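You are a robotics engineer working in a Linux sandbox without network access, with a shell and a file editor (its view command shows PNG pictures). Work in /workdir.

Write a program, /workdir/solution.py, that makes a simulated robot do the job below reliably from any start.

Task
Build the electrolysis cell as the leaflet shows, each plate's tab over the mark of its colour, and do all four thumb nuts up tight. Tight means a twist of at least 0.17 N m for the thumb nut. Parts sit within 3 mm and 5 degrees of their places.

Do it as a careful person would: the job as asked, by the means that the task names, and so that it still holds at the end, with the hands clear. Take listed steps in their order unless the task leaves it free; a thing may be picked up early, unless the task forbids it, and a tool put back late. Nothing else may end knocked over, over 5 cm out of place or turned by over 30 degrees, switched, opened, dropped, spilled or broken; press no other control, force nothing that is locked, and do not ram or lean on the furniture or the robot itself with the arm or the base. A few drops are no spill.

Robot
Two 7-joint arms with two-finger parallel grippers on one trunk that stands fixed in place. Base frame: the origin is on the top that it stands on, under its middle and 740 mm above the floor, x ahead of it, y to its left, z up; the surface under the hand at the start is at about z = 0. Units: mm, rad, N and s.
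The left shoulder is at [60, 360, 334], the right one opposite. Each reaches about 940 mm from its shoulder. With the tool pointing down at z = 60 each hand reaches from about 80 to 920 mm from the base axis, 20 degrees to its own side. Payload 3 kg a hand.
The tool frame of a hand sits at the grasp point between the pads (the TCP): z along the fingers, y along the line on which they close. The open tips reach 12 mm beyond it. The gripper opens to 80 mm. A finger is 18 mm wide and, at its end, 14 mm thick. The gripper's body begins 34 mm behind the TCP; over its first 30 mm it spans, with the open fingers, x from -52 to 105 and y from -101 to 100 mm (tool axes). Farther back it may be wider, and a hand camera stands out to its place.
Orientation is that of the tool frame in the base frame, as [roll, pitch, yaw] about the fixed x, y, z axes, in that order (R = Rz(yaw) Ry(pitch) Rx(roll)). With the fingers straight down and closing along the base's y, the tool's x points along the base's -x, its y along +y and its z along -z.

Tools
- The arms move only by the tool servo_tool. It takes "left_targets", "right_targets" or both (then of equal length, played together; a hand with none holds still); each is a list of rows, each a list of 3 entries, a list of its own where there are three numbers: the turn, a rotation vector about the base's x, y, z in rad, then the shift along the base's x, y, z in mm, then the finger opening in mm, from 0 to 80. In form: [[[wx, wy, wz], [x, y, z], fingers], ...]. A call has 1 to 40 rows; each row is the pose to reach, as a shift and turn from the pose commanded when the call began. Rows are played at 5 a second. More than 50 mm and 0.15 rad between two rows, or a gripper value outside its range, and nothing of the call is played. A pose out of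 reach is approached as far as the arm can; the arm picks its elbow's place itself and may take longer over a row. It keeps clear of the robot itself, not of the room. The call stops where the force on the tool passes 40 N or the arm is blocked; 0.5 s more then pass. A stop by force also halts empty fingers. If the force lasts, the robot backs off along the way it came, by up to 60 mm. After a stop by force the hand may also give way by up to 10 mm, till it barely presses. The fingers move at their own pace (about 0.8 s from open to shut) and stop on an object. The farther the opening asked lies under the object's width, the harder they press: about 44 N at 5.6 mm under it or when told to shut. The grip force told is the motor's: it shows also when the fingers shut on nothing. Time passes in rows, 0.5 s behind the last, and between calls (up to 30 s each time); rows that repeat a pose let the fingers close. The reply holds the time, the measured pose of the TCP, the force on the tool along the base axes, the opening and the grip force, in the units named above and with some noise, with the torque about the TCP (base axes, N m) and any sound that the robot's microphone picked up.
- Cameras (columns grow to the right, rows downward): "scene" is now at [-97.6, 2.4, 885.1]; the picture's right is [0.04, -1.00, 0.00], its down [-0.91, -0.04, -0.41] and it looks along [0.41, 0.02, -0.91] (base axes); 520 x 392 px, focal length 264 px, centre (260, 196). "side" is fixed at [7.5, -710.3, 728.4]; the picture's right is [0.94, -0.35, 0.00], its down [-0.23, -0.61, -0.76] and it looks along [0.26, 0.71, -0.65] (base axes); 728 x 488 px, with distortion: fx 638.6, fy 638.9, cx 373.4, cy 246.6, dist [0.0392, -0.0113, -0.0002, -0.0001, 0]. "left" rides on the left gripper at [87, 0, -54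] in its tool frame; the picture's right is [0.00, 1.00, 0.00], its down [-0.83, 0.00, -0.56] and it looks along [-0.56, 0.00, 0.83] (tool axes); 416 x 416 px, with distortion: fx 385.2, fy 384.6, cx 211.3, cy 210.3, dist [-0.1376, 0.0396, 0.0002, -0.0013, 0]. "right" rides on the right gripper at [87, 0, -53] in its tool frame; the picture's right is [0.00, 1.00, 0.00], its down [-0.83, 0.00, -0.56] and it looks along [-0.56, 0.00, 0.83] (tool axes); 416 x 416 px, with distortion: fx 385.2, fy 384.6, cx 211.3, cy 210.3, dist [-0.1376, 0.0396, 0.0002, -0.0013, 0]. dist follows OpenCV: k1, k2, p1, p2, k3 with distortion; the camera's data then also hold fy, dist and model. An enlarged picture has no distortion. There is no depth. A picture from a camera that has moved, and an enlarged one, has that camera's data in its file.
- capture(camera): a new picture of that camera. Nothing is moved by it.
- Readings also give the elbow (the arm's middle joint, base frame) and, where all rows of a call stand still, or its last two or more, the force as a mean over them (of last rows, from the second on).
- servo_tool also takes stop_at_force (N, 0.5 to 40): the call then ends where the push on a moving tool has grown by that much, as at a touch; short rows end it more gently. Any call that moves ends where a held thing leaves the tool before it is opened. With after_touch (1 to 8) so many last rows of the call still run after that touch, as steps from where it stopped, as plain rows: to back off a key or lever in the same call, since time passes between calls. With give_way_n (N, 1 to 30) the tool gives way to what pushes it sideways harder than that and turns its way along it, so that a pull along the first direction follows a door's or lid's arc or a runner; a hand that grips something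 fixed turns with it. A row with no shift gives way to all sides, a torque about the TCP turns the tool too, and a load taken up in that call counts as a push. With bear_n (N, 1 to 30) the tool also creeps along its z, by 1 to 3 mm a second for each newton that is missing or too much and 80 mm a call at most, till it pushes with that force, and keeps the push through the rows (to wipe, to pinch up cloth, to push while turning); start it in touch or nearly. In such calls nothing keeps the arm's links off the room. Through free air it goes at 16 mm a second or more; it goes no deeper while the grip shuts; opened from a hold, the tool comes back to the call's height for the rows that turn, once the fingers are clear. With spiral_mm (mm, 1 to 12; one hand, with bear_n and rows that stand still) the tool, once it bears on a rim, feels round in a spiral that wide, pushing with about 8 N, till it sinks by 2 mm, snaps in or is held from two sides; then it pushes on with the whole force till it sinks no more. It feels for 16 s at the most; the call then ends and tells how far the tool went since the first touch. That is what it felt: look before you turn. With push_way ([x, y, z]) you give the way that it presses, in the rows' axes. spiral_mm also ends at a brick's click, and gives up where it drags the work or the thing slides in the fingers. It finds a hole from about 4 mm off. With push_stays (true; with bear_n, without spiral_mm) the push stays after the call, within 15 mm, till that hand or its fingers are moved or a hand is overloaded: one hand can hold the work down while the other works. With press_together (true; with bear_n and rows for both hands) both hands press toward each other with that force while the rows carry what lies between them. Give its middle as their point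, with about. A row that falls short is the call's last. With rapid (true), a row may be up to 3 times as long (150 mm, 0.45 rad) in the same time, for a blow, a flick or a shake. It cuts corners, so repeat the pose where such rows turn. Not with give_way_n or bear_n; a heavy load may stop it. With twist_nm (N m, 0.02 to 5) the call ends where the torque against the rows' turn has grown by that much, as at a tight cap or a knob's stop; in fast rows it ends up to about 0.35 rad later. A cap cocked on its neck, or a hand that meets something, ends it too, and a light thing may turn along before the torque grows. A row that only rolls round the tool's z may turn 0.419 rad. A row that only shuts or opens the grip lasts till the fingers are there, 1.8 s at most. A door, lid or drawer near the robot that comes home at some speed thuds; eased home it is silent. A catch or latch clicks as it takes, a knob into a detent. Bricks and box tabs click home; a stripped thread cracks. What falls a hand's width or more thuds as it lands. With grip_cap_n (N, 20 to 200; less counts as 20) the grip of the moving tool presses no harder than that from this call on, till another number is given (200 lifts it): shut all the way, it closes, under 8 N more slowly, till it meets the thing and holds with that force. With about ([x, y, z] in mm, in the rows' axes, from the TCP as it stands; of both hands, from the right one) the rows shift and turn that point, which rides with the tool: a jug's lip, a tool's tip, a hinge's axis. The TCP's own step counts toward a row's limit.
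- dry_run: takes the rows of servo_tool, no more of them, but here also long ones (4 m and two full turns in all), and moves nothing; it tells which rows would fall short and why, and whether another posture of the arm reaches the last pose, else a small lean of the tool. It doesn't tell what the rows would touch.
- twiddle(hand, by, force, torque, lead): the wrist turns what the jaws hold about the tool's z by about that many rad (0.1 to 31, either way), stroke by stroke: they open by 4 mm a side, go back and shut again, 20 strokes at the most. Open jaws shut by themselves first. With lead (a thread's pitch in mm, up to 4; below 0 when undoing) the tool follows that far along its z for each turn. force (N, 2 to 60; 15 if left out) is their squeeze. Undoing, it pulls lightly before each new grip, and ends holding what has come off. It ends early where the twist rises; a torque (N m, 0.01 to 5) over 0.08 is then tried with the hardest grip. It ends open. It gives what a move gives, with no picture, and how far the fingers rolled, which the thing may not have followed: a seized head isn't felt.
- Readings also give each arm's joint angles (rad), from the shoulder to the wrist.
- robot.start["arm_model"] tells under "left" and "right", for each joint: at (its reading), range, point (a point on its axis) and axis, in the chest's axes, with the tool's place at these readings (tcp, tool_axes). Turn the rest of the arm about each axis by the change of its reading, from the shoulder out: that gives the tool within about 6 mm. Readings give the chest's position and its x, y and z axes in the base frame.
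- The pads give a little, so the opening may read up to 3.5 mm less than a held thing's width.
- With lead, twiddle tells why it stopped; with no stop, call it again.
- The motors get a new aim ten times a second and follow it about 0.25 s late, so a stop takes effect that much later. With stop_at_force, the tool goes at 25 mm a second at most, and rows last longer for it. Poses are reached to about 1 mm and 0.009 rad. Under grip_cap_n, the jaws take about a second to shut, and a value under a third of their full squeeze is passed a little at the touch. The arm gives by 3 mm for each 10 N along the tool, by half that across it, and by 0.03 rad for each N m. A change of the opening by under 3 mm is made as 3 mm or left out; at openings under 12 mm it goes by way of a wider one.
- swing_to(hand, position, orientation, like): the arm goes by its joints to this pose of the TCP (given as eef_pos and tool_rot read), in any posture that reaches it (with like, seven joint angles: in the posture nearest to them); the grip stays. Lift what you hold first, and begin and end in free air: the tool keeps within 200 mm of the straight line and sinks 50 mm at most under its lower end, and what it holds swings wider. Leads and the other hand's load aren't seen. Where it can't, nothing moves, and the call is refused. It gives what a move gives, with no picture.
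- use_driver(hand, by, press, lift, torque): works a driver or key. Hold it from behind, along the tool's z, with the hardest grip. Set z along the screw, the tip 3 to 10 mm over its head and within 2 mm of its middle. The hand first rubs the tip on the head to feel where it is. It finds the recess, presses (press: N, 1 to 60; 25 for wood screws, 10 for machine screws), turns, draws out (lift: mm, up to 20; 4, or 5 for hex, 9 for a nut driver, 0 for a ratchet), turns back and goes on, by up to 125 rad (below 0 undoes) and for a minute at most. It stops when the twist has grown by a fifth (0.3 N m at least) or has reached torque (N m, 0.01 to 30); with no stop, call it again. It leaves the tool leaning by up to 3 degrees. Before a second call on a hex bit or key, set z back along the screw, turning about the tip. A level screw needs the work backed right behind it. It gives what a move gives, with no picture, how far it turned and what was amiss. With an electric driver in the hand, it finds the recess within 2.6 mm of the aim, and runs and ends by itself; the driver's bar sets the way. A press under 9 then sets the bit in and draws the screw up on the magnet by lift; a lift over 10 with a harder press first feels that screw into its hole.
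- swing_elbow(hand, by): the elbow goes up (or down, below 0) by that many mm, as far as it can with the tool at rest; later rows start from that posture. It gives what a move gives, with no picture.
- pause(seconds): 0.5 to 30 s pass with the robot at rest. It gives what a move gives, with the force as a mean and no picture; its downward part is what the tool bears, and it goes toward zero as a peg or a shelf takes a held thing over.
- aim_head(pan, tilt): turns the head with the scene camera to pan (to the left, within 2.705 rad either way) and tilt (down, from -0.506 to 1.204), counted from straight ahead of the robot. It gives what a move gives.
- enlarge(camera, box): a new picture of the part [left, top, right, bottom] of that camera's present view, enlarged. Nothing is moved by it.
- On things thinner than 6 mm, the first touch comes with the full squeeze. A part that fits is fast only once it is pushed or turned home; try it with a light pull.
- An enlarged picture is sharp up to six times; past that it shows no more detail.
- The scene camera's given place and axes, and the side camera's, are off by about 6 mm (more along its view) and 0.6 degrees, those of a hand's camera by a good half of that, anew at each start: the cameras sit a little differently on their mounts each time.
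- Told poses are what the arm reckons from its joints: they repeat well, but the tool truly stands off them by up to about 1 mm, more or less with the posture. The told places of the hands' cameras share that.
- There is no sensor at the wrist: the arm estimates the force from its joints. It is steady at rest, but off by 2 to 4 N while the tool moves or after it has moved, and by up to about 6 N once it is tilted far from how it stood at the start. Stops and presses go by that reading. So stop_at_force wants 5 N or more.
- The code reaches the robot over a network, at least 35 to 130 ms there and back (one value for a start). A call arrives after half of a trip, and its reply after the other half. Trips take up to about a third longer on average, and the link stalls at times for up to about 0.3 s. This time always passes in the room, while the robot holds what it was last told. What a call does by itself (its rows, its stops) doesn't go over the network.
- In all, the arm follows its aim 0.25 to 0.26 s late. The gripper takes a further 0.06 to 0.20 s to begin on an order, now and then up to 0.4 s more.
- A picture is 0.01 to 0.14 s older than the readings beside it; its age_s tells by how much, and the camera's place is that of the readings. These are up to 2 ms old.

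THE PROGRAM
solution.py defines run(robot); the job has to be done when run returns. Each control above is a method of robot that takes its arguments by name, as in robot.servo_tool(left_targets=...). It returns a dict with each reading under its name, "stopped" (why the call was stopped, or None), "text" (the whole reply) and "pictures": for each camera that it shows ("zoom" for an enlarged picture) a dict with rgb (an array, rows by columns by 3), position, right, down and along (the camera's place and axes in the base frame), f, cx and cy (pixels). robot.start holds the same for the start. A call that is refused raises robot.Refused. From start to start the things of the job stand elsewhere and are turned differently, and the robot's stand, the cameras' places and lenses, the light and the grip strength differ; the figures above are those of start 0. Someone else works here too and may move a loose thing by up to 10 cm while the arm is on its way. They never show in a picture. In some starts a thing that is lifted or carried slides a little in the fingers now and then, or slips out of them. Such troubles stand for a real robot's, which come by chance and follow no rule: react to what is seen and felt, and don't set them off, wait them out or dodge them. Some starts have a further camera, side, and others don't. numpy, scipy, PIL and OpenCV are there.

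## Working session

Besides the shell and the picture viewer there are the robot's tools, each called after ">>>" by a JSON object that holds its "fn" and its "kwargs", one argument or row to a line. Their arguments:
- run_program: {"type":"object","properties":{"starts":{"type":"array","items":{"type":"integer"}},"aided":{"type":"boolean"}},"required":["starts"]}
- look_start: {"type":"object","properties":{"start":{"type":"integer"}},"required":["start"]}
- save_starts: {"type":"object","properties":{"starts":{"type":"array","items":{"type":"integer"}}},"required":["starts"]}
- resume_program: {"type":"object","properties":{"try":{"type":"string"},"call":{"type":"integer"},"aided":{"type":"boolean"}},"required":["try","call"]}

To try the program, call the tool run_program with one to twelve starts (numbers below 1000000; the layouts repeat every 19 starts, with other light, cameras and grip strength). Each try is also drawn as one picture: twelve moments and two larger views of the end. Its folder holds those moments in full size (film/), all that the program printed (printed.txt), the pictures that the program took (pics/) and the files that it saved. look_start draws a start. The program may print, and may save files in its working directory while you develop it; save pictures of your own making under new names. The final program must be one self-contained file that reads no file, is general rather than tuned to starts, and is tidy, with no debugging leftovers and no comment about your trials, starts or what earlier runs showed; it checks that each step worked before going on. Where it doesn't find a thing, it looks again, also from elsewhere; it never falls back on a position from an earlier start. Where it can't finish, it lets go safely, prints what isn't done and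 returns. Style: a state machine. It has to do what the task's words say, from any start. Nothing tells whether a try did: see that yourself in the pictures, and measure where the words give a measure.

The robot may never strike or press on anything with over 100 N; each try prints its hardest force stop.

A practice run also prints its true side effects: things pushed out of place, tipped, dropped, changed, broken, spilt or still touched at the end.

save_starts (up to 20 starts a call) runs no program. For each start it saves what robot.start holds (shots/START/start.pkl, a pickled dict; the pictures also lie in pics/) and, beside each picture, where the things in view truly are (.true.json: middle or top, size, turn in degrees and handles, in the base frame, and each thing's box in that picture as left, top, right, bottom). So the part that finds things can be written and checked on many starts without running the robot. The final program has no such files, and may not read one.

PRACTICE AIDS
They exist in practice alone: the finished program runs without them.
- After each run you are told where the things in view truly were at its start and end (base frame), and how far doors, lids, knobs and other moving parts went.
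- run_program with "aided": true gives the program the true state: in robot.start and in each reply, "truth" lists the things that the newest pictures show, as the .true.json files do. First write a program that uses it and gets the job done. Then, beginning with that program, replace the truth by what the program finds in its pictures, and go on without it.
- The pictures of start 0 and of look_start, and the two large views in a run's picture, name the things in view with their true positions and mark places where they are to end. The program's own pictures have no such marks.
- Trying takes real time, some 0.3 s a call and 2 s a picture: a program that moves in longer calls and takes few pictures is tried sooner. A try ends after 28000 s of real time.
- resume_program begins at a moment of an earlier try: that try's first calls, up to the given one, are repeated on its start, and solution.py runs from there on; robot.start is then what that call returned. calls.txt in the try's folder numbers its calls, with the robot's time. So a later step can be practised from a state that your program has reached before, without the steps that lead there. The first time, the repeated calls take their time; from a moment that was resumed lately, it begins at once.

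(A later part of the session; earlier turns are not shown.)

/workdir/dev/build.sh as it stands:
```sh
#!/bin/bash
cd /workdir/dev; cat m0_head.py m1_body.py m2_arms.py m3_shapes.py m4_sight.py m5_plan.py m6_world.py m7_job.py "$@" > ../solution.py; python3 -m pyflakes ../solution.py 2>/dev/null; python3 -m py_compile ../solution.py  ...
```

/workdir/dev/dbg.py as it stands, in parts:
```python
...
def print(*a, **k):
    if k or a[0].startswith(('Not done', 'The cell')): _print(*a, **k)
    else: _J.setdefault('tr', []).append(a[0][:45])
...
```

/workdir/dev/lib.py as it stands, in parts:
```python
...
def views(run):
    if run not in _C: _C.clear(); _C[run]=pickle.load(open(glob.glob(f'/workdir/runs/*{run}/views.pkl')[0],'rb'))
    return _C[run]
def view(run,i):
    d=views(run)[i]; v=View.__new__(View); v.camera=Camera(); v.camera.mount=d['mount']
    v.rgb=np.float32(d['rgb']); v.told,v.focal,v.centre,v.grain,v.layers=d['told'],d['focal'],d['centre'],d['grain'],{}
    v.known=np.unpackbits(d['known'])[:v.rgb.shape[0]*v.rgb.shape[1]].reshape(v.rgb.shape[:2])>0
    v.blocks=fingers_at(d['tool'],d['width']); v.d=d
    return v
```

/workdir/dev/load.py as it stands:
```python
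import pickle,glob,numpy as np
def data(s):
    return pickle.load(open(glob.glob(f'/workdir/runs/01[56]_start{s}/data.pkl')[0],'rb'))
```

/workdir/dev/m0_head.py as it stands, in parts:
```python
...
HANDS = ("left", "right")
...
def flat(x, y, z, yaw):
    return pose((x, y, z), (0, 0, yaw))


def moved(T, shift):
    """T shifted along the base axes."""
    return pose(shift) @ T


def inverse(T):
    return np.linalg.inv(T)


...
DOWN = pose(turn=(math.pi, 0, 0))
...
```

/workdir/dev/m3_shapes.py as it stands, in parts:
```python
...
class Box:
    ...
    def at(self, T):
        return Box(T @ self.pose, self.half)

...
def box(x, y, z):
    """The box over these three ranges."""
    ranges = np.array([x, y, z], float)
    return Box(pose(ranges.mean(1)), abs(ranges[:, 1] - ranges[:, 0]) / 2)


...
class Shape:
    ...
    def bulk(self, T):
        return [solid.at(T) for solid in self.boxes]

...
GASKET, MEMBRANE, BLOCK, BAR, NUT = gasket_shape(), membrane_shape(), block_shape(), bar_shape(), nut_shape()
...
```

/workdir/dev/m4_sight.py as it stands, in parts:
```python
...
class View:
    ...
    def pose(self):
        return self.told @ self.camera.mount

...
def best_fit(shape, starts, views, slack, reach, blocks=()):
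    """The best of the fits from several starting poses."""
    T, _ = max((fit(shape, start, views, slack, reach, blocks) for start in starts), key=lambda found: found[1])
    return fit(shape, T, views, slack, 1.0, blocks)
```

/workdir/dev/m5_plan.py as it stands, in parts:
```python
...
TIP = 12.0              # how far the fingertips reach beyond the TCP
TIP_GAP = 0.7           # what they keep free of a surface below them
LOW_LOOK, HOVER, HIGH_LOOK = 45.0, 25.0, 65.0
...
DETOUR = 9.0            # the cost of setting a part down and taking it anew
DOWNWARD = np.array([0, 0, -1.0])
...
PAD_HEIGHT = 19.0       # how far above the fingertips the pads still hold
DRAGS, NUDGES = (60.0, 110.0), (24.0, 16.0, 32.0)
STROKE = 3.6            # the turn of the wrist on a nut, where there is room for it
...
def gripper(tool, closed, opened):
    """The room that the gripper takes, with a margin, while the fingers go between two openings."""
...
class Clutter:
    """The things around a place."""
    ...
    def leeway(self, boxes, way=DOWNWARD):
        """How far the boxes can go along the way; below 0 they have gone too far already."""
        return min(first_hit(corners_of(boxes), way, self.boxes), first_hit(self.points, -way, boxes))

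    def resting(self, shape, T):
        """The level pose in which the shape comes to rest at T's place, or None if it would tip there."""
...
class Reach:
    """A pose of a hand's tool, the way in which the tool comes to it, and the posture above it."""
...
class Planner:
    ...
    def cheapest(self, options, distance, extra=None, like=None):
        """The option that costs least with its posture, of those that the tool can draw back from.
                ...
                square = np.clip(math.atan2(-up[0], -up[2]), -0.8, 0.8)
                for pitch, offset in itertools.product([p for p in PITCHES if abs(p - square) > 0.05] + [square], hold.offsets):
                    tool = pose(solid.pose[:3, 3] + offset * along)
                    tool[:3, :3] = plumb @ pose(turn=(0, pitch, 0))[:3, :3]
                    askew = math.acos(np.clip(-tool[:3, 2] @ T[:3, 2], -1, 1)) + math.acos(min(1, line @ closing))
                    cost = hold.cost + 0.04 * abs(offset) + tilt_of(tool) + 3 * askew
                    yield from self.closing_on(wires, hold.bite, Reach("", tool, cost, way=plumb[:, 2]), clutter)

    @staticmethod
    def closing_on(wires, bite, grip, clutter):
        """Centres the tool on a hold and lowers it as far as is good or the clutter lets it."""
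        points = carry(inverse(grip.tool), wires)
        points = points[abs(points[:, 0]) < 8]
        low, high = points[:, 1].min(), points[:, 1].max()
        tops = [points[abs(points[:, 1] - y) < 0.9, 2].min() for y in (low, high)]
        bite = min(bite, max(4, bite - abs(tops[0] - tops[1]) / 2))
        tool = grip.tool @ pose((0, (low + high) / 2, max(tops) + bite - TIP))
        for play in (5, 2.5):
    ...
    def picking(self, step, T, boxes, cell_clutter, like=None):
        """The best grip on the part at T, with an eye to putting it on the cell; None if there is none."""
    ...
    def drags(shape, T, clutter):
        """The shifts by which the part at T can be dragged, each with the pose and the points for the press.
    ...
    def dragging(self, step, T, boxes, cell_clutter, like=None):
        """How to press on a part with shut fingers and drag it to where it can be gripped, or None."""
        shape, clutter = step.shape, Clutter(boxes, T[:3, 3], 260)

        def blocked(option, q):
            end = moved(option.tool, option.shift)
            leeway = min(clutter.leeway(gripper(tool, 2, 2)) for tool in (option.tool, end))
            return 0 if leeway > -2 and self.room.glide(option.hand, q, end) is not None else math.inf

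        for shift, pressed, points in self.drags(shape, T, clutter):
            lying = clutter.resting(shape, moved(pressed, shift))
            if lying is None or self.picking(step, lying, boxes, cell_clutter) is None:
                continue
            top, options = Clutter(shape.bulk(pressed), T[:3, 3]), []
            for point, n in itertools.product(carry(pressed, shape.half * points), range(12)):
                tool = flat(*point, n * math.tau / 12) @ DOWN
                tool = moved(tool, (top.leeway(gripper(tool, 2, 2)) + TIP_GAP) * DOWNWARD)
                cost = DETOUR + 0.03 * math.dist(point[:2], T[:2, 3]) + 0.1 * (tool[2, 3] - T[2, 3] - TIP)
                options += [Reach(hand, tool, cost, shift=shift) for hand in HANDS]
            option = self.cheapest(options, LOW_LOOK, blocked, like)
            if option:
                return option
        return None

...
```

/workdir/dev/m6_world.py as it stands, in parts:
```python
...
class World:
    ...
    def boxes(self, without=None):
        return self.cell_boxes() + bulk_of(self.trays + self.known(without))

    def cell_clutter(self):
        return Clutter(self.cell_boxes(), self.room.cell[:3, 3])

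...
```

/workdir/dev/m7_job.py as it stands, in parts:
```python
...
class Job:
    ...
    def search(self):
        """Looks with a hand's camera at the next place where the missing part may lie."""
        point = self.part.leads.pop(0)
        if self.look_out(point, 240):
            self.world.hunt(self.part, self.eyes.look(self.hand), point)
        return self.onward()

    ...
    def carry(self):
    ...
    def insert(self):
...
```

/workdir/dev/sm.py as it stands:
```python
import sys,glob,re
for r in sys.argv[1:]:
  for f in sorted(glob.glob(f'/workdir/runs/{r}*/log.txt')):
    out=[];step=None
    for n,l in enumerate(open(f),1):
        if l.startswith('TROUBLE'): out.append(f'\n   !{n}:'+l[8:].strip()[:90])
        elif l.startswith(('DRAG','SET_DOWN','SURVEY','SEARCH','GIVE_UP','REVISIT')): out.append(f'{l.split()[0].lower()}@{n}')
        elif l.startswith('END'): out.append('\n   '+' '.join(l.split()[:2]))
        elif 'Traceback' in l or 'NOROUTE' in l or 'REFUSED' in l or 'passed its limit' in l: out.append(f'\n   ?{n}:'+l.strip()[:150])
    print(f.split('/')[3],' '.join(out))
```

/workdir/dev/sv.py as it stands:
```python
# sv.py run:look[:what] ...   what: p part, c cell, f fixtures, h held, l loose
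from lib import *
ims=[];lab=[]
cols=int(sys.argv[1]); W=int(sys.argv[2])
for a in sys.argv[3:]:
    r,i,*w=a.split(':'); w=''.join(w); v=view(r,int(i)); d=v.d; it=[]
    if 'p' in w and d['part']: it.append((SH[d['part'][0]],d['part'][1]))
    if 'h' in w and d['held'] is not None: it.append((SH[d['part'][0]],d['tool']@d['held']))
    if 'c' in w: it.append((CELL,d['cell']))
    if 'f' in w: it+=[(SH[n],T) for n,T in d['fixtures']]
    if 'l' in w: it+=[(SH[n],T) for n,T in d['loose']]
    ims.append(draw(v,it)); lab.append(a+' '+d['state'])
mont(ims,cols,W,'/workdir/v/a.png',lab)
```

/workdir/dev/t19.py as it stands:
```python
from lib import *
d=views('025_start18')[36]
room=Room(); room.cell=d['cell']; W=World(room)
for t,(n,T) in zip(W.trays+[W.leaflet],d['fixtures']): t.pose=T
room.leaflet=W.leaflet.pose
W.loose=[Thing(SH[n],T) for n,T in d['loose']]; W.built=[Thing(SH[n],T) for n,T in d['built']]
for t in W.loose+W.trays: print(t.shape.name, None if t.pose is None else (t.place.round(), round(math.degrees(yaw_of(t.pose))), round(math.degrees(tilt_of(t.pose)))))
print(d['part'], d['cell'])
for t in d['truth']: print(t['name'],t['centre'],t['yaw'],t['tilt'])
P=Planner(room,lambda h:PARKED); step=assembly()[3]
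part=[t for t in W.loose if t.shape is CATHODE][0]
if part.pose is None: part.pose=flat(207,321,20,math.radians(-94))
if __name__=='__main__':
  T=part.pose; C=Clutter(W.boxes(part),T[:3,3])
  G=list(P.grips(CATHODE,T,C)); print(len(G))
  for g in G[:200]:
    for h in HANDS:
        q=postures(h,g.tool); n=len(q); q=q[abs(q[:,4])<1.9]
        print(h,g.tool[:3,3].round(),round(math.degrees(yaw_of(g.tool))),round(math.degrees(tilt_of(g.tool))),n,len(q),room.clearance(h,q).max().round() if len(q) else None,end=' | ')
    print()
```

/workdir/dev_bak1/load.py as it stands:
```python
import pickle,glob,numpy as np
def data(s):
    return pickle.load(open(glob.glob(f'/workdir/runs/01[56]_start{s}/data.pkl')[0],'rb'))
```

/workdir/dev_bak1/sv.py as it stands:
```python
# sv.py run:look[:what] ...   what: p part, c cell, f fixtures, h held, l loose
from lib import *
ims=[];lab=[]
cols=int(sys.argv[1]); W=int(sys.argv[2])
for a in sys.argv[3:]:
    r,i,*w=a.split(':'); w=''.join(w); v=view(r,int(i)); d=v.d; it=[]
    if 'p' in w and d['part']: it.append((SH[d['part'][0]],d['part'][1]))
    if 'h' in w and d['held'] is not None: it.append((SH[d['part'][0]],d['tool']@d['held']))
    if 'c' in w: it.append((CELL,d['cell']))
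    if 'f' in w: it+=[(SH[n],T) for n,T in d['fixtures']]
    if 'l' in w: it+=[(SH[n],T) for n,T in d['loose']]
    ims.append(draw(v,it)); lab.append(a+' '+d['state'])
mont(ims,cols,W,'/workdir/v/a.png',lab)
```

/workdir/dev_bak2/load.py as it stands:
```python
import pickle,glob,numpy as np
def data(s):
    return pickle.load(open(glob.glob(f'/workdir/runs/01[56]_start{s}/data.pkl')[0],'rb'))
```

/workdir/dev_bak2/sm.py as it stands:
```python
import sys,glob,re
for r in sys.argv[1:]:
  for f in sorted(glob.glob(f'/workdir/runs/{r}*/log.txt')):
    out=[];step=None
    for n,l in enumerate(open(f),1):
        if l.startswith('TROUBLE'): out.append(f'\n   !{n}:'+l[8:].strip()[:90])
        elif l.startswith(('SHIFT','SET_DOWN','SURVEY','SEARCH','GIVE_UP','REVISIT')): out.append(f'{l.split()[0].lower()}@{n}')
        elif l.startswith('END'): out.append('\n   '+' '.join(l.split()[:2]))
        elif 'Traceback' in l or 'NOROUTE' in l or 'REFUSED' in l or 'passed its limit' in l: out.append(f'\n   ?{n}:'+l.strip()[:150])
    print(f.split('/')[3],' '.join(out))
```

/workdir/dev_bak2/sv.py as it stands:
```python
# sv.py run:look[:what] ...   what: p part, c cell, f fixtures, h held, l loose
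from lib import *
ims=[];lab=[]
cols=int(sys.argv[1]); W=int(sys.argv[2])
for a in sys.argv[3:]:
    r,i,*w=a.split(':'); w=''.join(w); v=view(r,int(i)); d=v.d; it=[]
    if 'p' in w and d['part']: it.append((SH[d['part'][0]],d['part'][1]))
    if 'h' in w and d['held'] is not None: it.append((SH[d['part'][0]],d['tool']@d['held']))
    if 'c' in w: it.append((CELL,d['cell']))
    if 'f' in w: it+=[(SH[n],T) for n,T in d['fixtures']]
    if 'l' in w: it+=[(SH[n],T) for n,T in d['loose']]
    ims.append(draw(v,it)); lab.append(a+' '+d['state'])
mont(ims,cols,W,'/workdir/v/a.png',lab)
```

```bash
cd /workdir/dev; python3 - <<'E'
s=open('m5_plan.py').read()
s=s.replace("DRAGS, NUDGES = (60.0, 110.0),","DRAGS, NUDGES = (20.0, 30.0, 60.0, 110.0),")
old=s[s.index("        for shift, pressed, points in self.drags(shape, T, clutter):"):s.index("    @staticmethod\n    def release_pose")]
new='''        plans = []
        for shift, pressed, points in self.drags(shape, T, clutter):
            lying = clutter.resting(shape, moved(pressed, shift))
            grip = None if lying is None else self.picking(step, lying, boxes, cell_clutter)
            if grip is None:
                continue
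            top, options = Clutter(shape.bulk(pressed), T[:3, 3]), []
            for point, n in itertools.product(carry(pressed, shape.half * points), range(12)):
                tool = flat(*point, n * math.tau / 12) @ DOWN
                tool = moved(tool, (top.leeway(gripper(tool, 2, 2)) + TIP_GAP) * DOWNWARD)
                cost = DETOUR + 0.03 * math.dist(point[:2], T[:2, 3]) + 0.1 * (tool[2, 3] - T[2, 3] - TIP)
                options += [Reach(hand, tool, cost, shift=shift) for hand in HANDS]
            option = self.cheapest(options, LOW_LOOK, blocked, like)
            if option and pressed is not T:
                return option
            plans += [(grip.cost, option)] if option else []
            if len(plans) > 4:
                break
        return min(plans, key=lambda plan: plan[0])[1] if plans else None

'''
s=s.replace(old,new)
open('m5_plan.py','w').write(s)
E
python3 - <<'E'
import sys; sys.path.insert(0,'/workdir/dev')
import os; os.chdir('/workdir/dev')
from t19 import *
import time
t0=time.time(); o=P.dragging(step,part.pose,W.boxes(part),W.cell_clutter()); print(o and (o.hand,o.tool[:3,3],o.shift,o.cost),time.time()-t0)
E
python3 sm.py 025 | cut -c1-200
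```

```text
cathode plate None
gasket (array([214., 452.,  19.]), -90, 0)
top block (array([ 198., -162.,   13.]), -53, 5)
clamp bar (array([ 360., -156.,    9.]), -6, 4)
clamp bar (array([343., -96.,  10.]), 1, 3)
thumb nut (array([297.,  -7.,   8.]), -174, 4)
thumb nut (array([279.,  68.,   8.]), -176, 5)
thumb nut (array([ 339., -236.,   12.]), 143, 5)
thumb nut (array([427.,  64.,   7.]), -163, 0)
sheet tray (array([309., 370.,  -0.]), 0, 0)
bar tray (array([ 369., -150.,    0.]), 0, 0)
('cathode plate', None) [[ -0.26   0.97   0.   166.39]
 [ -0.97  -0.26  -0.    76.62]
 [ -0.     0.     1.     0.  ]
 [  0.     0.     0.     1.  ]]
cell base [166.0, 77.0, 40.0] -105.0 0
cell gasket [214.0, 453.0, 20.0] -90.0 0
anode plate [169.0, 88.0, 35.0] -106.0 0
membrane frame [167.0, 76.0, 38.0] -105.0 0
cathode plate [207.0, 309.0, 20.0] -94.0 0
cell gasket [166.0, 76.0, 32.0] -105.0 0
top cell block [200.0, -163.0, 9.0] 127.0 0
clamp bar [340.0, -95.0, 18.0] -89.0 0
clamp bar [356.0, -154.0, 18.0] -96.0 0
thumb nut [427.0, 63.0, 8.0] -38.0 0
thumb nut [340.0, -236.0, 12.0] 55.0 0
thumb nut [280.0, 69.0, 8.0] 165.0 0
thumb nut [298.0, -6.0, 8.0] -131.0 0
leaflet [579.0, 100.0, 133.0] -90.0 0
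('right', array([221.51, 287.71,  33.5 ]), array([ 15.  , -25.98,   0.  ]), np.float64(10.903169259717815)) 5.950362205505371
025_start0 
   !152:check the gasket is not on the cell search@156 set_down@409 
   ?1897:#1624 2108.9 servo r  [222.2 -26.2  85.2] y-18 t0 w 21.8 g 43.9 F [1.1, 1.7, 0.8] Mz 0.39 stopped in row 3 (right hand): the force on the tool passed  
   END 2318.8
025_start13 drag@186 set_down@225 
   !236:set_down the membrane frame is not where it was search@240 set_down@738 
   ?1309:#1054 1457.5 servo r  [214.8 -80.9  86.5] y-121 t0 w 21.4 g 31.0 F [2.6, 0.1, -1.8] Mz 0.19 stopped in row 7 (right hand): the force on the tool passe 
   ?1537:#1282 1741.9 servo l  [182.2   9.2  85.5] y93 t0 w 22.1 g 31.0 F [2.1, -0.1, -1.2] Mz -0.33 stopped in row 3 (left hand): the force on the tool passed 
   END 2309.2
025_start15 
   !343:approach the left hand did not get where it should: it fell short 
   !354:approach the left hand did not get where it should: it fell short 
   !673:approach the thumb nut is not where it was search@679 set_down@721 
   ?1701:#1447 1799.0 servo l  [337.4   9.2  85.4] y16 t0 w 21.9 g 41.8 F [1.6, -1.2, -0.4] Mz 0.26 stopped in row 9 (left hand): the force on the tool passed  
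   END 2085.4
025_start17 
   !123:check the gasket does not lie on its seat 
   !363:carry the part slipped out of the fingers search@368 
   !680:grip the part slipped out of the fingers search@687 
   END 2107.3
025_start18 set_down@117 
   !286:choose there is no way to take the cathode plate as it seems to lie search@289 
   !295:choose there is no way to take the cathode plate as it seems to lie search@298 
   !305:choose there is no way to take the cathode plate as it seems to lie search@308 
   !314:choose there is no way to take the cathode plate as it seems to lie search@317 
   !323:choose there is no way to take the cathode plate as it seems to lie search@326 
   !333:choose there is no way to take the cathode plate as it seems to lie search@336 
   !342:choose there is no way to take the cathode plate as it seems to lie search@345 
   !352:choose there is no way to take the cathode plate as it seems to lie search@355 
   !362:choose there is no way to take the cathode plate as it seems to lie search@365 
   !371:choose there is no way to take the cathode plate as it seems to lie search@374 
   !381:choose there is no way to take the cathode plate as it seems to lie search@384 
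   !391:choose there is no way to take the cathode plate as it seems to lie search@394 
   !400:choose there is no way to take the cathode plate as it seems to lie search@403 
   !409:choose there is no way to take the cathode plate as it seems to lie give_up@411 
   END 386.4
025_start4 drag@261 
   !638:approach the right hand did not get where it should: it fell short 
   ?664:#425 swing_to REFUSED swing_to was refused: it found no way there; nothing moved 
   ?665:#426 swing_to REFUSED swing_to was refused: it found no way there; nothing moved 
   ?1473:#1238 1634.4 servo r  [251.8 112.7  84.6] y-78 t0 w 22.4 g 29.0 F [-1.8, 1.1, -0.7] Mz 0.02 stopped in row 6 (right hand): the force on the tool passe 
   ?1475:#1242 1640.5 servo r  [250.7 111.2  84. ] y123 t1 w 32.6 g 0.1 F [0.6, 0.0, -0.5] Mz -0.01 stopped in row 9 (right hand): the force on the tool passed 
   END 2213.1
```

```bash
cd /workdir/runs; sed -n 128,165p 025_start0/log.txt | cut -c1-200; echo ------; sed -n 100,135p 025_start17/log.txt | cut -c1-200
```

```text
  look 16 r
    best_fit gasket (237.6 23.5 65.3 y27 t2) 0.43  err[-6.4  1.5 -3.7] tt0
    best_fit cell base (238.3 20.1 0.1 y27 t0) 0.71  err[0.3 0.1 0.1] tt0
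    fit cell base (238.3 20.1 0.1 y27 t0) 0.71  err[0.3 0.1 0.1] tt0
  #80 106.9 servo r {'stop_at_force': 8.0} [216.3   5.   81.3] y-64 t2 w 25.9 g 21.1 F [-0.3, 0.7, -1.1] Mz -0.1  
  look 17 r
    best_fit gasket (237.7 20.7 68.3 y26 t1) 0.38  err[-7.3  2.7 -4.7] tt2
    best_fit cell base (238.2 20.2 0.0 y27 t0) 0.70  err[0.2 0.2 0. ] tt0
    fit cell base (238.2 20.2 0.0 y27 t0) 0.70  err[0.2 0.2 0. ] tt0
   plan right (216.9 4.4 49.6 y-64 t177) c-1.3 w29.0 o0   part (260.8 337.1 19.5 y85 t0) held (-5.3 -26.3 12.7 y-90 t177) cpu1
INSERT gasket 0
  #83 109.3 servo r  [216.4   4.7  77.4] y-64 t3 w 25.9 g 21.2 F [1.7, 1.2, 0.5] Mz 0.16  
  #84 110.2 servo r  [216.5   4.7  77.6] y-64 t3 w 25.9 g 20.5 F [1.7, 1.2, 0.4] Mz 0.15  
  #85 111.0 servo r  [216.5   4.7  77.6] y-64 t3 w 25.9 g 20.9 F [1.7, 1.2, 0.4] Mz 0.15  
  #86 111.8 servo r  [217.3   4.4  77.2] y-64 t3 w 25.9 g 20.7 F [2.2, 0.7, -0.1] Mz 0.12  
  #87 113.5 servo r {'stop_at_force': 12.0} [216.9   4.3  69.2] y-64 t3 w 25.9 g 21.0 F [0.2, 0.7, 0.5] Mz 0.16 stopped in row 5 (right hand): the force on the tool changed by as muc 
  #88 114.5 servo r  [216.9   4.3  69.1] y-64 t3 w 37.0 g 0.1 F [0.1, 0.7, 0.4] Mz 0.16  
  #89 115.7 servo r  [216.3   3.9  94.1] y-64 t3 w 37.0 g 0.0 F [0.5, 1.5, -1.7] Mz -0.08  
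  #90 116.7 servo r  [217.1   3.6 139.2] y-64 t3 w 37.0 g 0.1 F [0.7, 1.6, 0.4] Mz -0.33  
CHECK gasket 0
  look 18 r
    best_fit cell base (238.3 20.6 0.0 y27 t0) 0.66  err[0.3 0.6 0. ] tt0
    fit cell base (238.3 20.6 0.0 y27 t0) 0.66  err[0.3 0.6 0. ] tt0
    best_fit gasket (240.1 19.9 47.8 y26 t12) 0.35  err[-5.9  4.9 -5.2] tt52
TROUBLE check the gasket is not on the cell
RECOVER gasket 0
CHOOSE gasket 0
   plan right (216.9 4.4 49.6 y-64 t177) c-1.3 w29.0 o0   part None held None cpu0
SEARCH gasket 0
  #93 119.3 servo r  [248.6   2.2 170.6] y-60 t0 w 37.0 g 0.0 F [-0.9, 0.4, -0.6] Mz -0.23  
  look 19 r
    search gasket (239.1 27.4 41.8 y-66 t24) 0.27  err[ -6.9  12.4 -11.2] tt52
    search gasket (202.5 -20.3 10.0 y-66 t5) 0.17  err[-43.5 -35.3 -43. ] tt52
    search gasket (198.3 28.7 12.1 y25 t12) 0.15  err[-47.7  13.7 -40.9] tt52
    search gasket (243.4 22.8 44.0 y27 t16) 0.48  err[-2.6  7.8 -9. ] tt52
    search gasket (224.6 19.4 36.5 y13 t26) 0.27  err[-21.4   4.4 -16.5] tt52
    search gasket (280.6 53.9 33.9 y-51 t25) 0.15  err[ 34.6  38.9 -19.1] tt52
    search gasket (243.4 22.9 43.8 y27 t17) 0.48  err[-2.6  7.9 -9.2] tt52
------
    best_fit cell base (284.9 -88.0 -0.1 y-175 t0) 0.71  err[-0.1 -0.  -0.1] tt0
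    fit cell base (284.9 -88.0 -0.1 y-175 t0) 0.71  err[-0.1 -0.  -0.1] tt0
  #62 81.9 servo r  [287.3 -87.7  99.5] y5 t3 w 52.4 g 16.8 F [-1.9, -0.4, -0.3] Mz -0.15  
  #63 83.5 servo r {'stop_at_force': 8.0} [287.8 -87.5  74.6] y5 t2 w 52.4 g 16.9 F [-0.4, -0.4, 1.5] Mz -0.1  
  look 12 r
    best_fit gasket (285.2 -88.0 69.1 y-175 t1) 0.56  err[-2.8 -0.  -1.9] tt3
    best_fit cell base (285.0 -88.1 -0.1 y-175 t0) 0.69  err[ 0.  -0.1 -0.1] tt0
    fit cell base (285.0 -88.1 -0.1 y-175 t0) 0.70  err[ 0.  -0.1 -0.1] tt0
   plan right (287.6 -87.6 49.6 y5 t178) c-1.0 w56.0 o0   part (264.2 244.5 19.5 y90 t0) held (-2.8 0.2 5.6 y180 t178) cpu1
INSERT gasket 0
  #66 85.8 servo r  [287.6 -87.4  71. ] y5 t2 w 52.4 g 17.3 F [0.7, -1.6, 0.1] Mz -0.06  
  #67 86.6 servo r  [287.9 -87.2  70.1] y5 t2 w 52.4 g 16.7 F [0.2, -1.9, -0.5] Mz -0.05  
  #68 87.4 servo r  [287.9 -87.2  70. ] y5 t2 w 52.4 g 16.8 F [-0.7, -0.7, -0.1] Mz 0.02  
  #69 88.2 servo r  [288.  -87.1  70.2] y5 t2 w 52.4 g 16.7 F [-0.6, -0.7, 0.0] Mz 0.02  
  #70 89.7 servo r {'stop_at_force': 12.0} [287.4 -87.3  63.2] y5 t2 w 52.4 g 16.6 F [-1.0, 0.9, 0.5] Mz 0.03 stopped in row 5 (right hand): the force on the tool changed by as muc 
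  #71 90.7 servo r  [287.6 -87.3  63.3] y5 t2 w 63.6 g 0.1 F [-0.5, 0.9, 0.6] Mz 0.03  
  #72 91.9 servo r  [286.8 -87.9  88.5] y5 t2 w 63.6 g 0.0 F [-0.4, -0.7, -0.6] Mz 0.01  
  #73 92.9 servo r  [287.6 -88.4 140. ] y5 t2 w 63.6 g 0.1 F [-0.4, 0.4, -0.7] Mz -0.18  
CHECK gasket 0
  look 13 r
    best_fit cell base (284.8 -88.2 -0.0 y-175 t0) 0.57  err[-0.2 -0.2 -0. ] tt0
    fit cell base (284.8 -88.2 -0.1 y-175 t0) 0.58  err[-0.2 -0.2 -0.1] tt0
    best_fit gasket (287.0 -87.3 59.4 y-174 t11) 0.83  err[-1.  -0.3 -0.6] tt11
TROUBLE check the gasket does not lie on its seat
RECOVER gasket 0
CHOOSE gasket 0
   plan right (286.9 -86.6 62.8 y-174 t169) c1.9 w56.0 o66   part (287.0 -87.3 59.4 y-174 t11) held None cpu2
APPROACH gasket 0
  #76 101.6 swing r  [286.6 -78.4 171.9] y-175 t11 w 63.6 g 0.1 F [-0.8, -0.3, -0.5] Mz -0.02  
  look 14 r
    locate gasket (287.8 -87.0 59.7 y-175 t11) 0.83  err[-0.2 -0.  -0.3] tt11
  #79 105.5 servo r  [286.5 -78.4 171.8] y-175 t11 w 66.4 g 0.0 F [-0.8, -0.3, -0.6] Mz -0.01  
  #80 108.6 servo r {'stop_at_force': 12.0} [285.2 -77.6 109.6] y-175 t11 w 66.4 g 0.2 F [0.4, -0.9, 0.8] Mz -0.16  
  look 15 r
    locate gasket (287.7 -87.1 59.5 y-174 t11) 0.78  err[-0.3 -0.1 -0.5] tt11
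   plan right (285.6 -86.2 65.3 y-174 t169) c-0.3 w56.0 o66   part (285.7 -86.8 61.9 y-174 t11) held None cpu3
```

```bash
cd /workdir/dev; cat > an9.py <<'E'
import sys,glob,re,collections
ok=collections.defaultdict(list)
for r in sys.argv[1:]:
  for f in sorted(glob.glob(f'/workdir/runs/{r}*/log.txt')):
    L=open(f).read().split('\n')
    for n,l in enumerate(L):
        if l.startswith('INSERT'):
            plan=L[n-1]; m=re.search(r'plan \w+ \((\S+) (\S+) (\S+) .* w(\S+) .*held \((\S+) (\S+) (\S+) y\S+ t(\d+)',plan)
            if not m: continue
            zs=[];k=n+1;res='ok'
            while k<len(L) and (L[k].startswith(' ') or L[k].startswith('CHECK')):
                if "stop_at_force': 12" in L[k] or 'spiral' in L[k]:
                    z=float(re.search(r'\} \[\s*(\S+)\s+(\S+)\s+(\S+?)\s*\]',L[k])[3]); zs.append(('sp' if 'spiral' in L[k] else '')+'%.1f'%(z-float(m[3]))+('*' if 'stopped' in L[k] else ''))
                k+=1
            if L[k].startswith('TROUBLE'): res=L[k][8:60]
            sc=[x.split()[-5 if 'err' in x else -1] for x in L[n-5:n-3] if 'best_fit' in x][:1]
            name=l[7:]
            if res!='ok' or len(zs)>1 or float(zs[0].strip('*'))>2: print(f.split('/')[3],n,name,'w',m[4],'held',m[5],m[6],m[7],m[8],zs,res)
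            else: ok[name].append(m[4][:2])
for k,v in ok.items(): print(k,collections.Counter(v))
E
python3 an9.py 016 019 020 021 023 025
```

```text
020_start16 100 gasket 0 w 29.0 held -1.5 32.8 7.4 179 ['2.3'] ok
020_start9 101 gasket 0 w 29.0 held -3.3 32.3 8.9 179 ['24.1*', 'sp-0.6*'] ok
023_start15 103 gasket 0 w 56.0 held -2.8 -0.2 7.1 178 ['4.3*'] ok
023_start4 104 gasket 0 w 56.0 held -2.7 -0.2 5.2 178 ['7.8*'] ok
025_start0 137 gasket 0 w 29.0 held -5.3 -26.3 12.7 177 ['19.6*'] check the gasket is not on the cell
025_start0 458 gasket 4 w 56.0 held -3.8 -0.2 14.3 177 ['3.0*'] ok
025_start13 104 gasket 0 w 56.0 held -3.4 0.0 5.4 178 ['14.1*', 'sp-7.6*'] ok
025_start13 391 gasket 4 w 56.0 held -3.0 0.1 5.3 178 ['7.1*', 'sp-2.0*'] ok
025_start15 103 gasket 0 w 56.0 held -3.2 -0.2 5.3 177 ['12.7*', 'sp-7.5*'] ok
025_start17 108 gasket 0 w 56.0 held -2.8 0.2 5.6 178 ['13.6*'] check the gasket does not lie on its seat
gasket 0 Counter({'29': 9, '56': 2})
anode plate 1 Counter({'56': 17})
membrane frame 2 Counter({'56': 16})
cathode plate 3 Counter({'56': 14})
gasket 4 Counter({'29': 9, '56': 3})
top block 5 Counter({'56': 12})
clamp bar 6 Counter({'16': 12})
clamp bar 7 Counter({'16': 12})
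```

```bash
cd /workdir/dev; python3 sv.py 3 620 025_start17:12:h 025_start0:17:h 025_start0:18 025_start17:9:p 025_start17:10:h 025_start17:13
```

```text
(no output)
```

View /workdir/v/a.png

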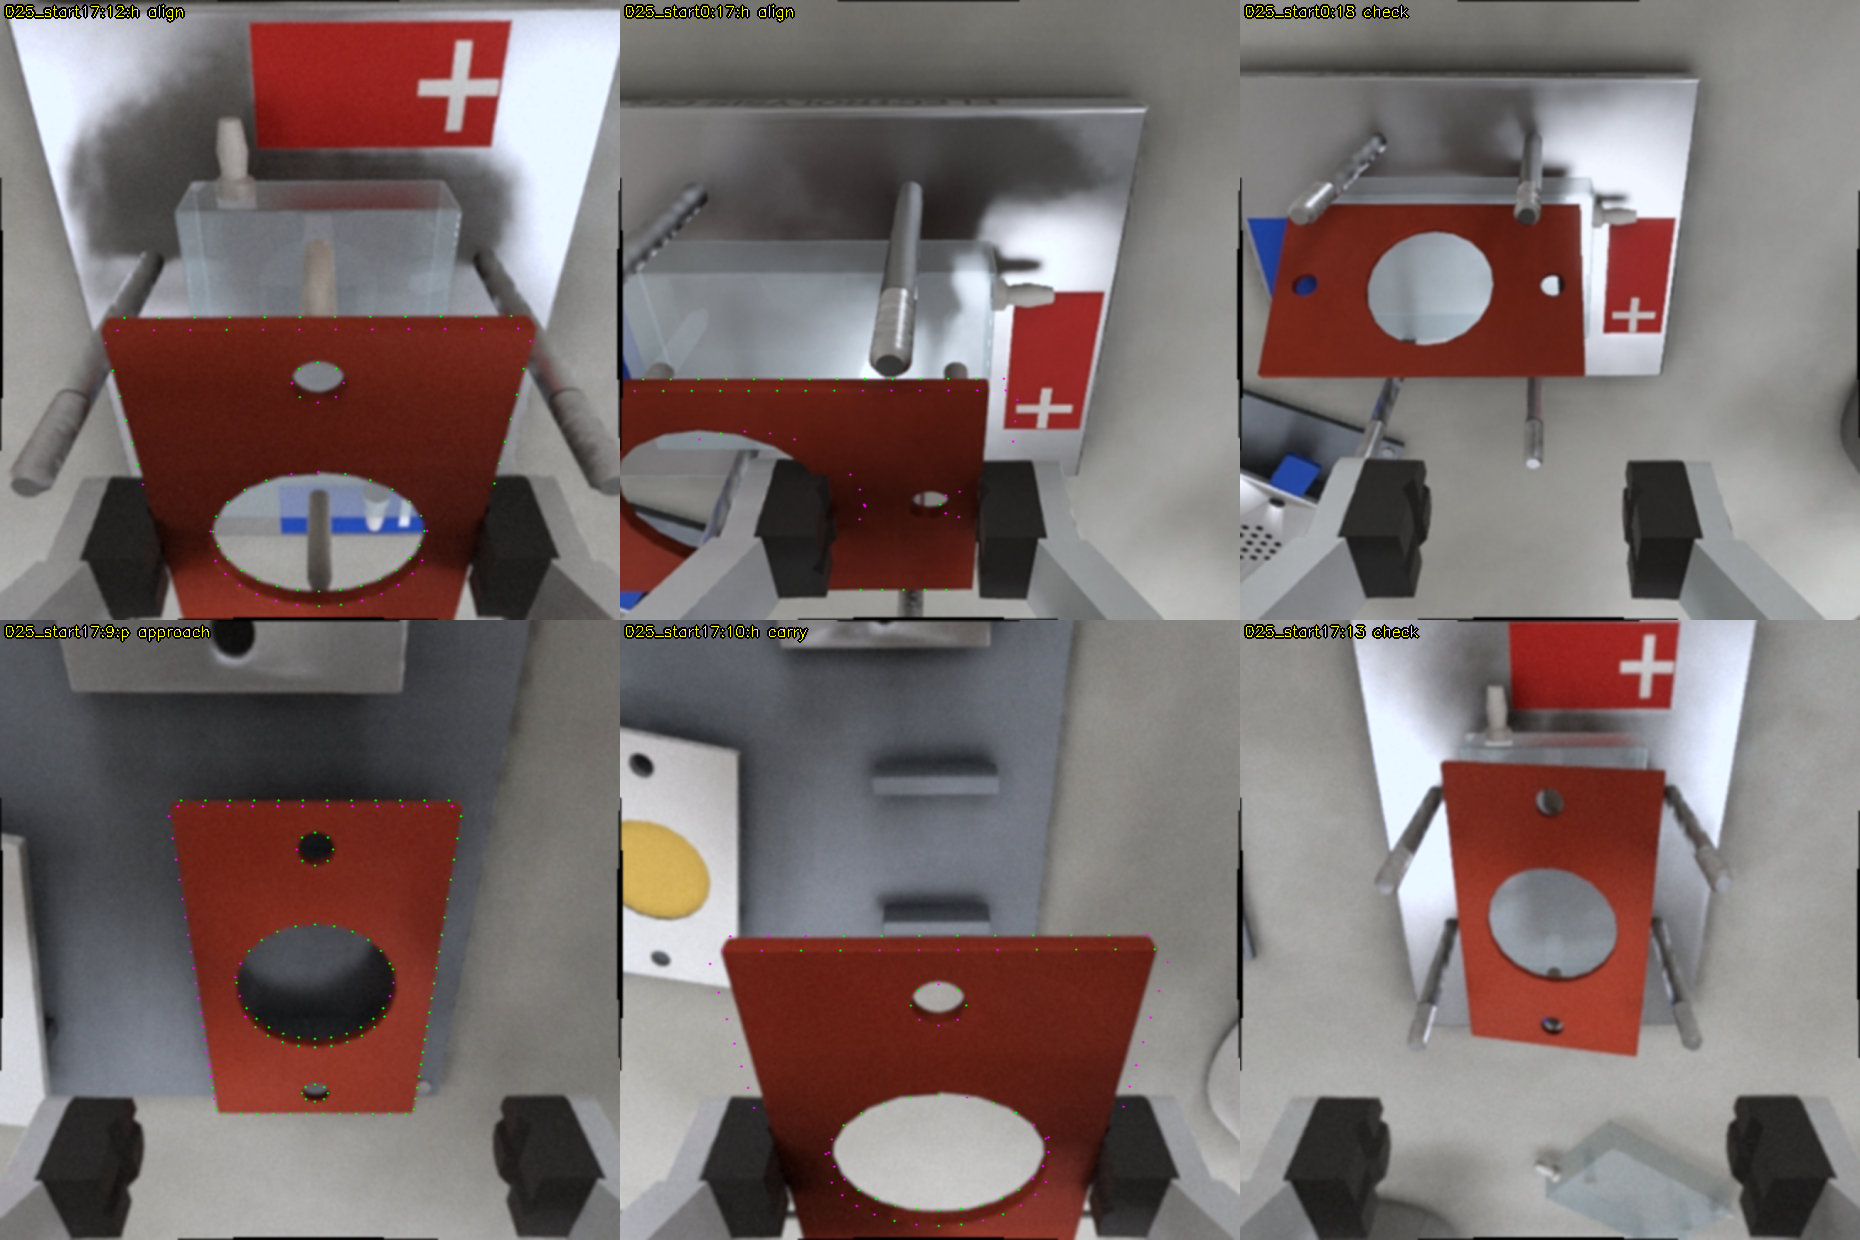

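```bash
cd /workdir/dev; cat > t21.py <<'E'
from lib import *
for run in ('025_start0','025_start4','025_start13','025_start15','025_start17','025_start18'):
    V=views(run); last=None
    for i,d in enumerate(V):
        if d['held'] is None or not d['part'] or d['part'][0]!='gasket' or d['state']!='carry': continue
        v=view(run,i); tool=d['tool']; held=d['held']; w=d['width']
        pad=w/2+1.5; v.blocks=[box((-12,12),(s*pad,s*(w/2+32)),(-34,14)).at(tool) for s in(-1,1)]
        t=min([t for t in d['truth'] if t['name']=='cell gasket'],key=lambda t:math.dist(t['centre'],tool[:3,3]))
        print(run,i,'w',w,'held0',held[:3,3].round(1),'true',carry(inverse(tool),t['centre']).round(1),t['tilt'])
        closing=abs(held[1,:3]); slack=(*(3-2*closing),*(0.04+0.06*closing))
        for mode in ('tcp','own') if w<40 else ('tcp',):
          o=''
          for s in (1,.97,.95,.93,.91,.88):
            c=0 if mode=='tcp' else held[1,3]
            S=pose((0,c,0))@np.diag([1,s,1,1])@pose((0,-c,0))
            starts=[tool@S@pose((x,0,z))@held for x in(-3,0,3) for z in(-3,0,3)]
            T,sc=best_fit(GASKET,starts,[v],slack,2.5); h=inverse(tool@S)@T
            o+=f" {s}:{sc:.2f}({h[0,3]:.1f},{h[1,3]:.1f},{h[2,3]:.1f})"
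          print('   ',mode,o)
E
python3 t21.py
```

```text
025_start0 10 w 25.9 held0 [ -0.1 -27.8   8.9] true [  0.1 -31.7   8.8] 1
    tcp  1:0.44(-0.3,-26.9,8.5) 0.97:0.45(0.2,-26.4,8.0) 0.95:0.42(-0.3,-28.8,8.5) 0.93:0.42(-0.1,-28.5,8.3) 0.91:0.42(-0.4,-28.1,8.5) 0.88:0.43(-0.3,-28.5,8.5)
    own  1:0.44(-0.3,-26.9,8.5) 0.97:0.42(-0.7,-28.1,8.8) 0.95:0.59(-1.7,-30.2,9.6) 0.93:0.59(-0.4,-29.4,8.5) 0.91:0.56(0.5,-28.6,7.7) 0.88:0.56(0.2,-27.0,8.0)
025_start0 14 w 25.9 held0 [ -5.6 -25.7  13. ] true [  0.7 -32.    8.4] 2
    tcp  1:0.42(-2.0,-26.1,10.0) 0.97:0.39(-4.6,-25.4,12.2) 0.95:0.47(-2.8,-25.7,10.6) 0.93:0.43(-3.1,-25.4,10.9) 0.91:0.46(-2.5,-25.2,10.4) 0.88:0.46(-2.1,-25.0,10.1)
    own  1:0.42(-2.0,-26.1,10.0) 0.97:0.41(-3.2,-25.0,11.0) 0.95:0.44(-3.1,-25.4,10.9) 0.93:0.46(-4.8,-26.2,12.3) 0.91:0.55(-3.5,-28.2,11.1) 0.88:0.55(-2.6,-26.9,10.4)
025_start0 22 w 26.4 held0 [-0.2 31.1 11.1] true [ 1.8 32.7  8.7] 51
    tcp  1:0.69(0.9,32.5,9.6) 0.97:0.62(1.2,32.5,9.6) 0.95:0.57(0.1,31.8,11.1) 0.93:0.55(3.2,32.5,6.7) 0.91:0.56(3.8,32.5,5.9) 0.88:0.49(2.4,31.1,7.7)
    own  1:0.69(0.9,32.5,9.6) 0.97:0.63(1.1,31.5,9.7) 0.95:0.58(0.1,30.2,11.1) 0.93:0.56(3.1,30.1,6.9) 0.91:0.56(3.8,29.4,6.1) 0.88:0.44(0.9,30.5,10.0)
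025_start0 46 w 53.1 held0 [0.1 0.2 4.2] true [0.8 0.2 4.4] 17
    tcp  1:0.71(-0.4,0.2,4.4) 0.97:0.65(0.5,0.4,3.3) 0.95:0.59(1.3,0.5,2.6) 0.93:0.57(3.9,0.5,1.1) 0.91:0.48(4.6,0.6,0.5) 0.88:0.49(0.8,-1.9,4.2)
025_start0 50 w 52.4 held0 [ 0.2 -0.  12.1] true [-0.2 -0.  12. ] 0
    tcp  1:0.55(-3.8,-0.3,14.4) 0.97:0.66(-2.5,-0.0,13.4) 0.95:0.75(-1.5,0.0,12.4) 0.93:0.65(-0.6,0.2,11.2) 0.91:0.60(1.8,0.3,9.7) 0.88:0.49(4.3,0.5,7.7)
025_start4 12 w 26.2 held0 [  0.4 -31.7   7.8] true [  0.3 -32.9   6.9] 14
    tcp  1:0.61(0.1,-32.5,8.0) 0.97:0.58(-0.1,-32.0,8.1) 0.95:0.59(-1.4,-31.4,9.1) 0.93:0.58(0.2,-31.5,7.7) 0.91:0.58(-0.2,-31.1,8.1) 0.88:0.54(0.6,-30.8,7.4)
    own  1:0.61(0.1,-32.5,8.0) 0.97:0.58(0.2,-31.1,7.8) 0.95:0.58(0.8,-30.2,7.3) 0.93:0.57(1.9,-29.5,6.4) 0.91:0.43(-1.6,-31.6,9.3) 0.88:0.44(-2.9,-32.4,10.4)
025_start4 41 w 52.7 held0 [0.2 0.1 3. ] true [0.1 0.4 2.9] 1
    tcp  1:0.60(-2.3,-0.1,4.3) 0.97:0.66(-1.0,-0.1,3.4) 0.95:0.59(-0.0,-0.0,2.9) 0.93:0.55(0.8,-0.0,1.9) 0.91:0.52(1.7,0.0,1.0) 0.88:0.50(2.8,0.1,-0.6)
025_start13 10 w 52.7 held0 [-0.4  0.   3.6] true [-0.6 -0.9  3.1] 0
    tcp  1:0.63(-3.5,0.1,5.4) 0.97:0.65(-2.0,-0.1,4.3) 0.95:0.59(-1.0,-0.0,3.5) 0.93:0.60(-0.0,0.0,2.6) 0.91:0.54(1.0,-0.0,1.6) 0.88:0.49(4.5,-0.1,-0.3)
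025_start13 42 w 52.4 held0 [ 0.4 -0.1  3.4] true [-0.9 -0.3  3.2] 0
    tcp  1:0.59(-3.1,0.1,5.3) 0.97:0.65(-1.6,0.1,4.4) 0.95:0.60(-0.6,-0.0,3.7) 0.93:0.55(0.3,-0.0,2.6) 0.91:0.51(1.2,-0.1,1.6) 0.88:0.46(4.7,-0.1,-0.3)
025_start15 10 w 52.2 held0 [-0.2 -0.   3.6] true [ 0.  -0.7  3.1] 1
    tcp  1:0.61(-3.2,-0.2,5.3) 0.97:0.69(-1.8,-0.1,4.2) 0.95:0.67(-0.8,-0.1,3.4) 0.93:0.63(0.2,-0.0,2.5) 0.91:0.59(1.1,-0.0,1.7) 0.88:0.52(4.5,0.0,-0.2)
025_start15 34 w 26.4 held0 [-0.1 31.7  7.6] true [ 0.  32.9  6.1] 21
    tcp  1:0.67(-0.0,32.5,7.0) 0.97:0.61(0.5,32.2,6.5) 0.95:0.61(1.1,32.0,6.2) 0.93:0.58(-0.4,31.4,7.2) 0.91:0.60(-0.3,31.1,6.7) 0.88:0.57(1.6,31.1,5.5)
    own  1:0.67(-0.0,32.5,7.0) 0.97:0.62(0.6,31.2,6.5) 0.95:0.61(1.2,30.3,6.2) 0.93:0.57(2.4,29.6,5.2) 0.91:0.43(-1.4,32.5,9.2) 0.88:0.42(-1.3,32.0,9.0)
025_start17 10 w 52.4 held0 [0.3 0.1 3.4] true [-0.4 -1.1  3. ] 0
    tcp  1:0.60(-2.7,0.2,5.6) 0.97:0.63(-1.4,0.1,4.5) 0.95:0.57(-0.5,0.1,3.8) 0.93:0.57(0.4,0.2,3.0) 0.91:0.53(1.3,0.1,2.1) 0.88:0.45(4.6,0.2,0.4)
025_start17 16 w 52.6 held0 [ 0.3 -0.1  4. ] true [-1.4 -0.2  5.4] 11
    tcp  1:0.57(-4.0,0.2,7.9) 0.97:0.60(-2.6,0.1,6.9) 0.95:0.56(-1.5,0.2,6.1) 0.93:0.54(-0.3,0.1,5.1) 0.91:0.51(2.0,0.1,3.8) 0.88:0.49(3.6,0.1,2.4)
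025_start17 40 w 26.3 held0 [-0.4 31.1  7.3] true [-1.3 31.9  7.3] 1
    tcp  1:0.57(-0.8,32.7,7.7) 0.97:0.55(-1.2,32.3,8.0) 0.95:0.53(-2.9,31.6,9.3) 0.93:0.52(1.5,32.2,6.0) 0.91:0.54(-0.7,31.4,7.7) 0.88:0.52(-0.6,31.0,7.6)
    own  1:0.57(-0.8,32.7,7.7) 0.97:0.55(1.4,31.8,6.0) 0.95:0.53(0.2,30.6,7.0) 0.93:0.52(1.5,29.9,6.0) 0.91:0.46(1.7,29.1,4.7) 0.88:0.41(-2.5,31.2,9.1)
025_start17 44 w 26.0 held0 [ -0.  -31.5   7.9] true [ -1.3 -33.1   8.2] 9
    tcp  1:0.61(-2.8,-32.1,9.5) 0.97:0.58(-2.3,-31.8,9.2) 0.95:0.61(-3.1,-31.3,9.9) 0.93:0.59(-2.2,-31.2,9.2) 0.91:0.56(-1.2,-31.1,8.5) 0.88:0.54(-1.1,-30.6,8.4)
    own  1:0.61(-2.8,-32.1,9.5) 0.97:0.57(-1.5,-31.0,8.6) 0.95:0.56(-1.9,-29.9,8.9) 0.93:0.52(0.4,-29.4,7.2) 0.91:0.49(0.8,-28.6,5.5) 0.88:0.47(-3.7,-31.7,10.3)
025_start18 11 w 53.1 held0 [0.1 0.1 3. ] true [-0.3  0.4  3.9] 17
    tcp  1:0.69(-1.0,-0.0,3.9) 0.97:0.61(0.2,-0.1,2.8) 0.95:0.55(0.9,-0.0,2.3) 0.93:0.53(4.2,-0.1,0.4) 0.91:0.47(4.8,-0.1,-0.0) 0.88:0.44(1.4,1.7,2.9)
025_start18 14 w 53.1 held0 [-0.9  0.   3.9] true [-0.2  0.   3.1] 0
    tcp  1:0.70(-1.0,-0.0,3.9) 0.97:0.62(0.1,-0.2,2.9) 0.95:0.55(3.2,-0.0,1.3) 0.93:0.56(4.0,-0.1,0.5) 0.91:0.49(4.8,-0.1,0.0) 0.88:0.46(5.5,0.9,-0.6)
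025_start18 18 w 52.5 held0 [ 0.1  0.4 11.7] true [-0.7  0.2 11.5] 0
    tcp  1:0.57(-3.4,0.2,14.3) 0.97:0.69(-2.1,0.1,13.2) 0.95:0.77(-0.9,0.1,12.2) 0.93:0.65(0.3,0.0,11.0) 0.91:0.59(2.7,0.0,9.4) 0.88:0.49(4.7,-0.0,7.7)
```

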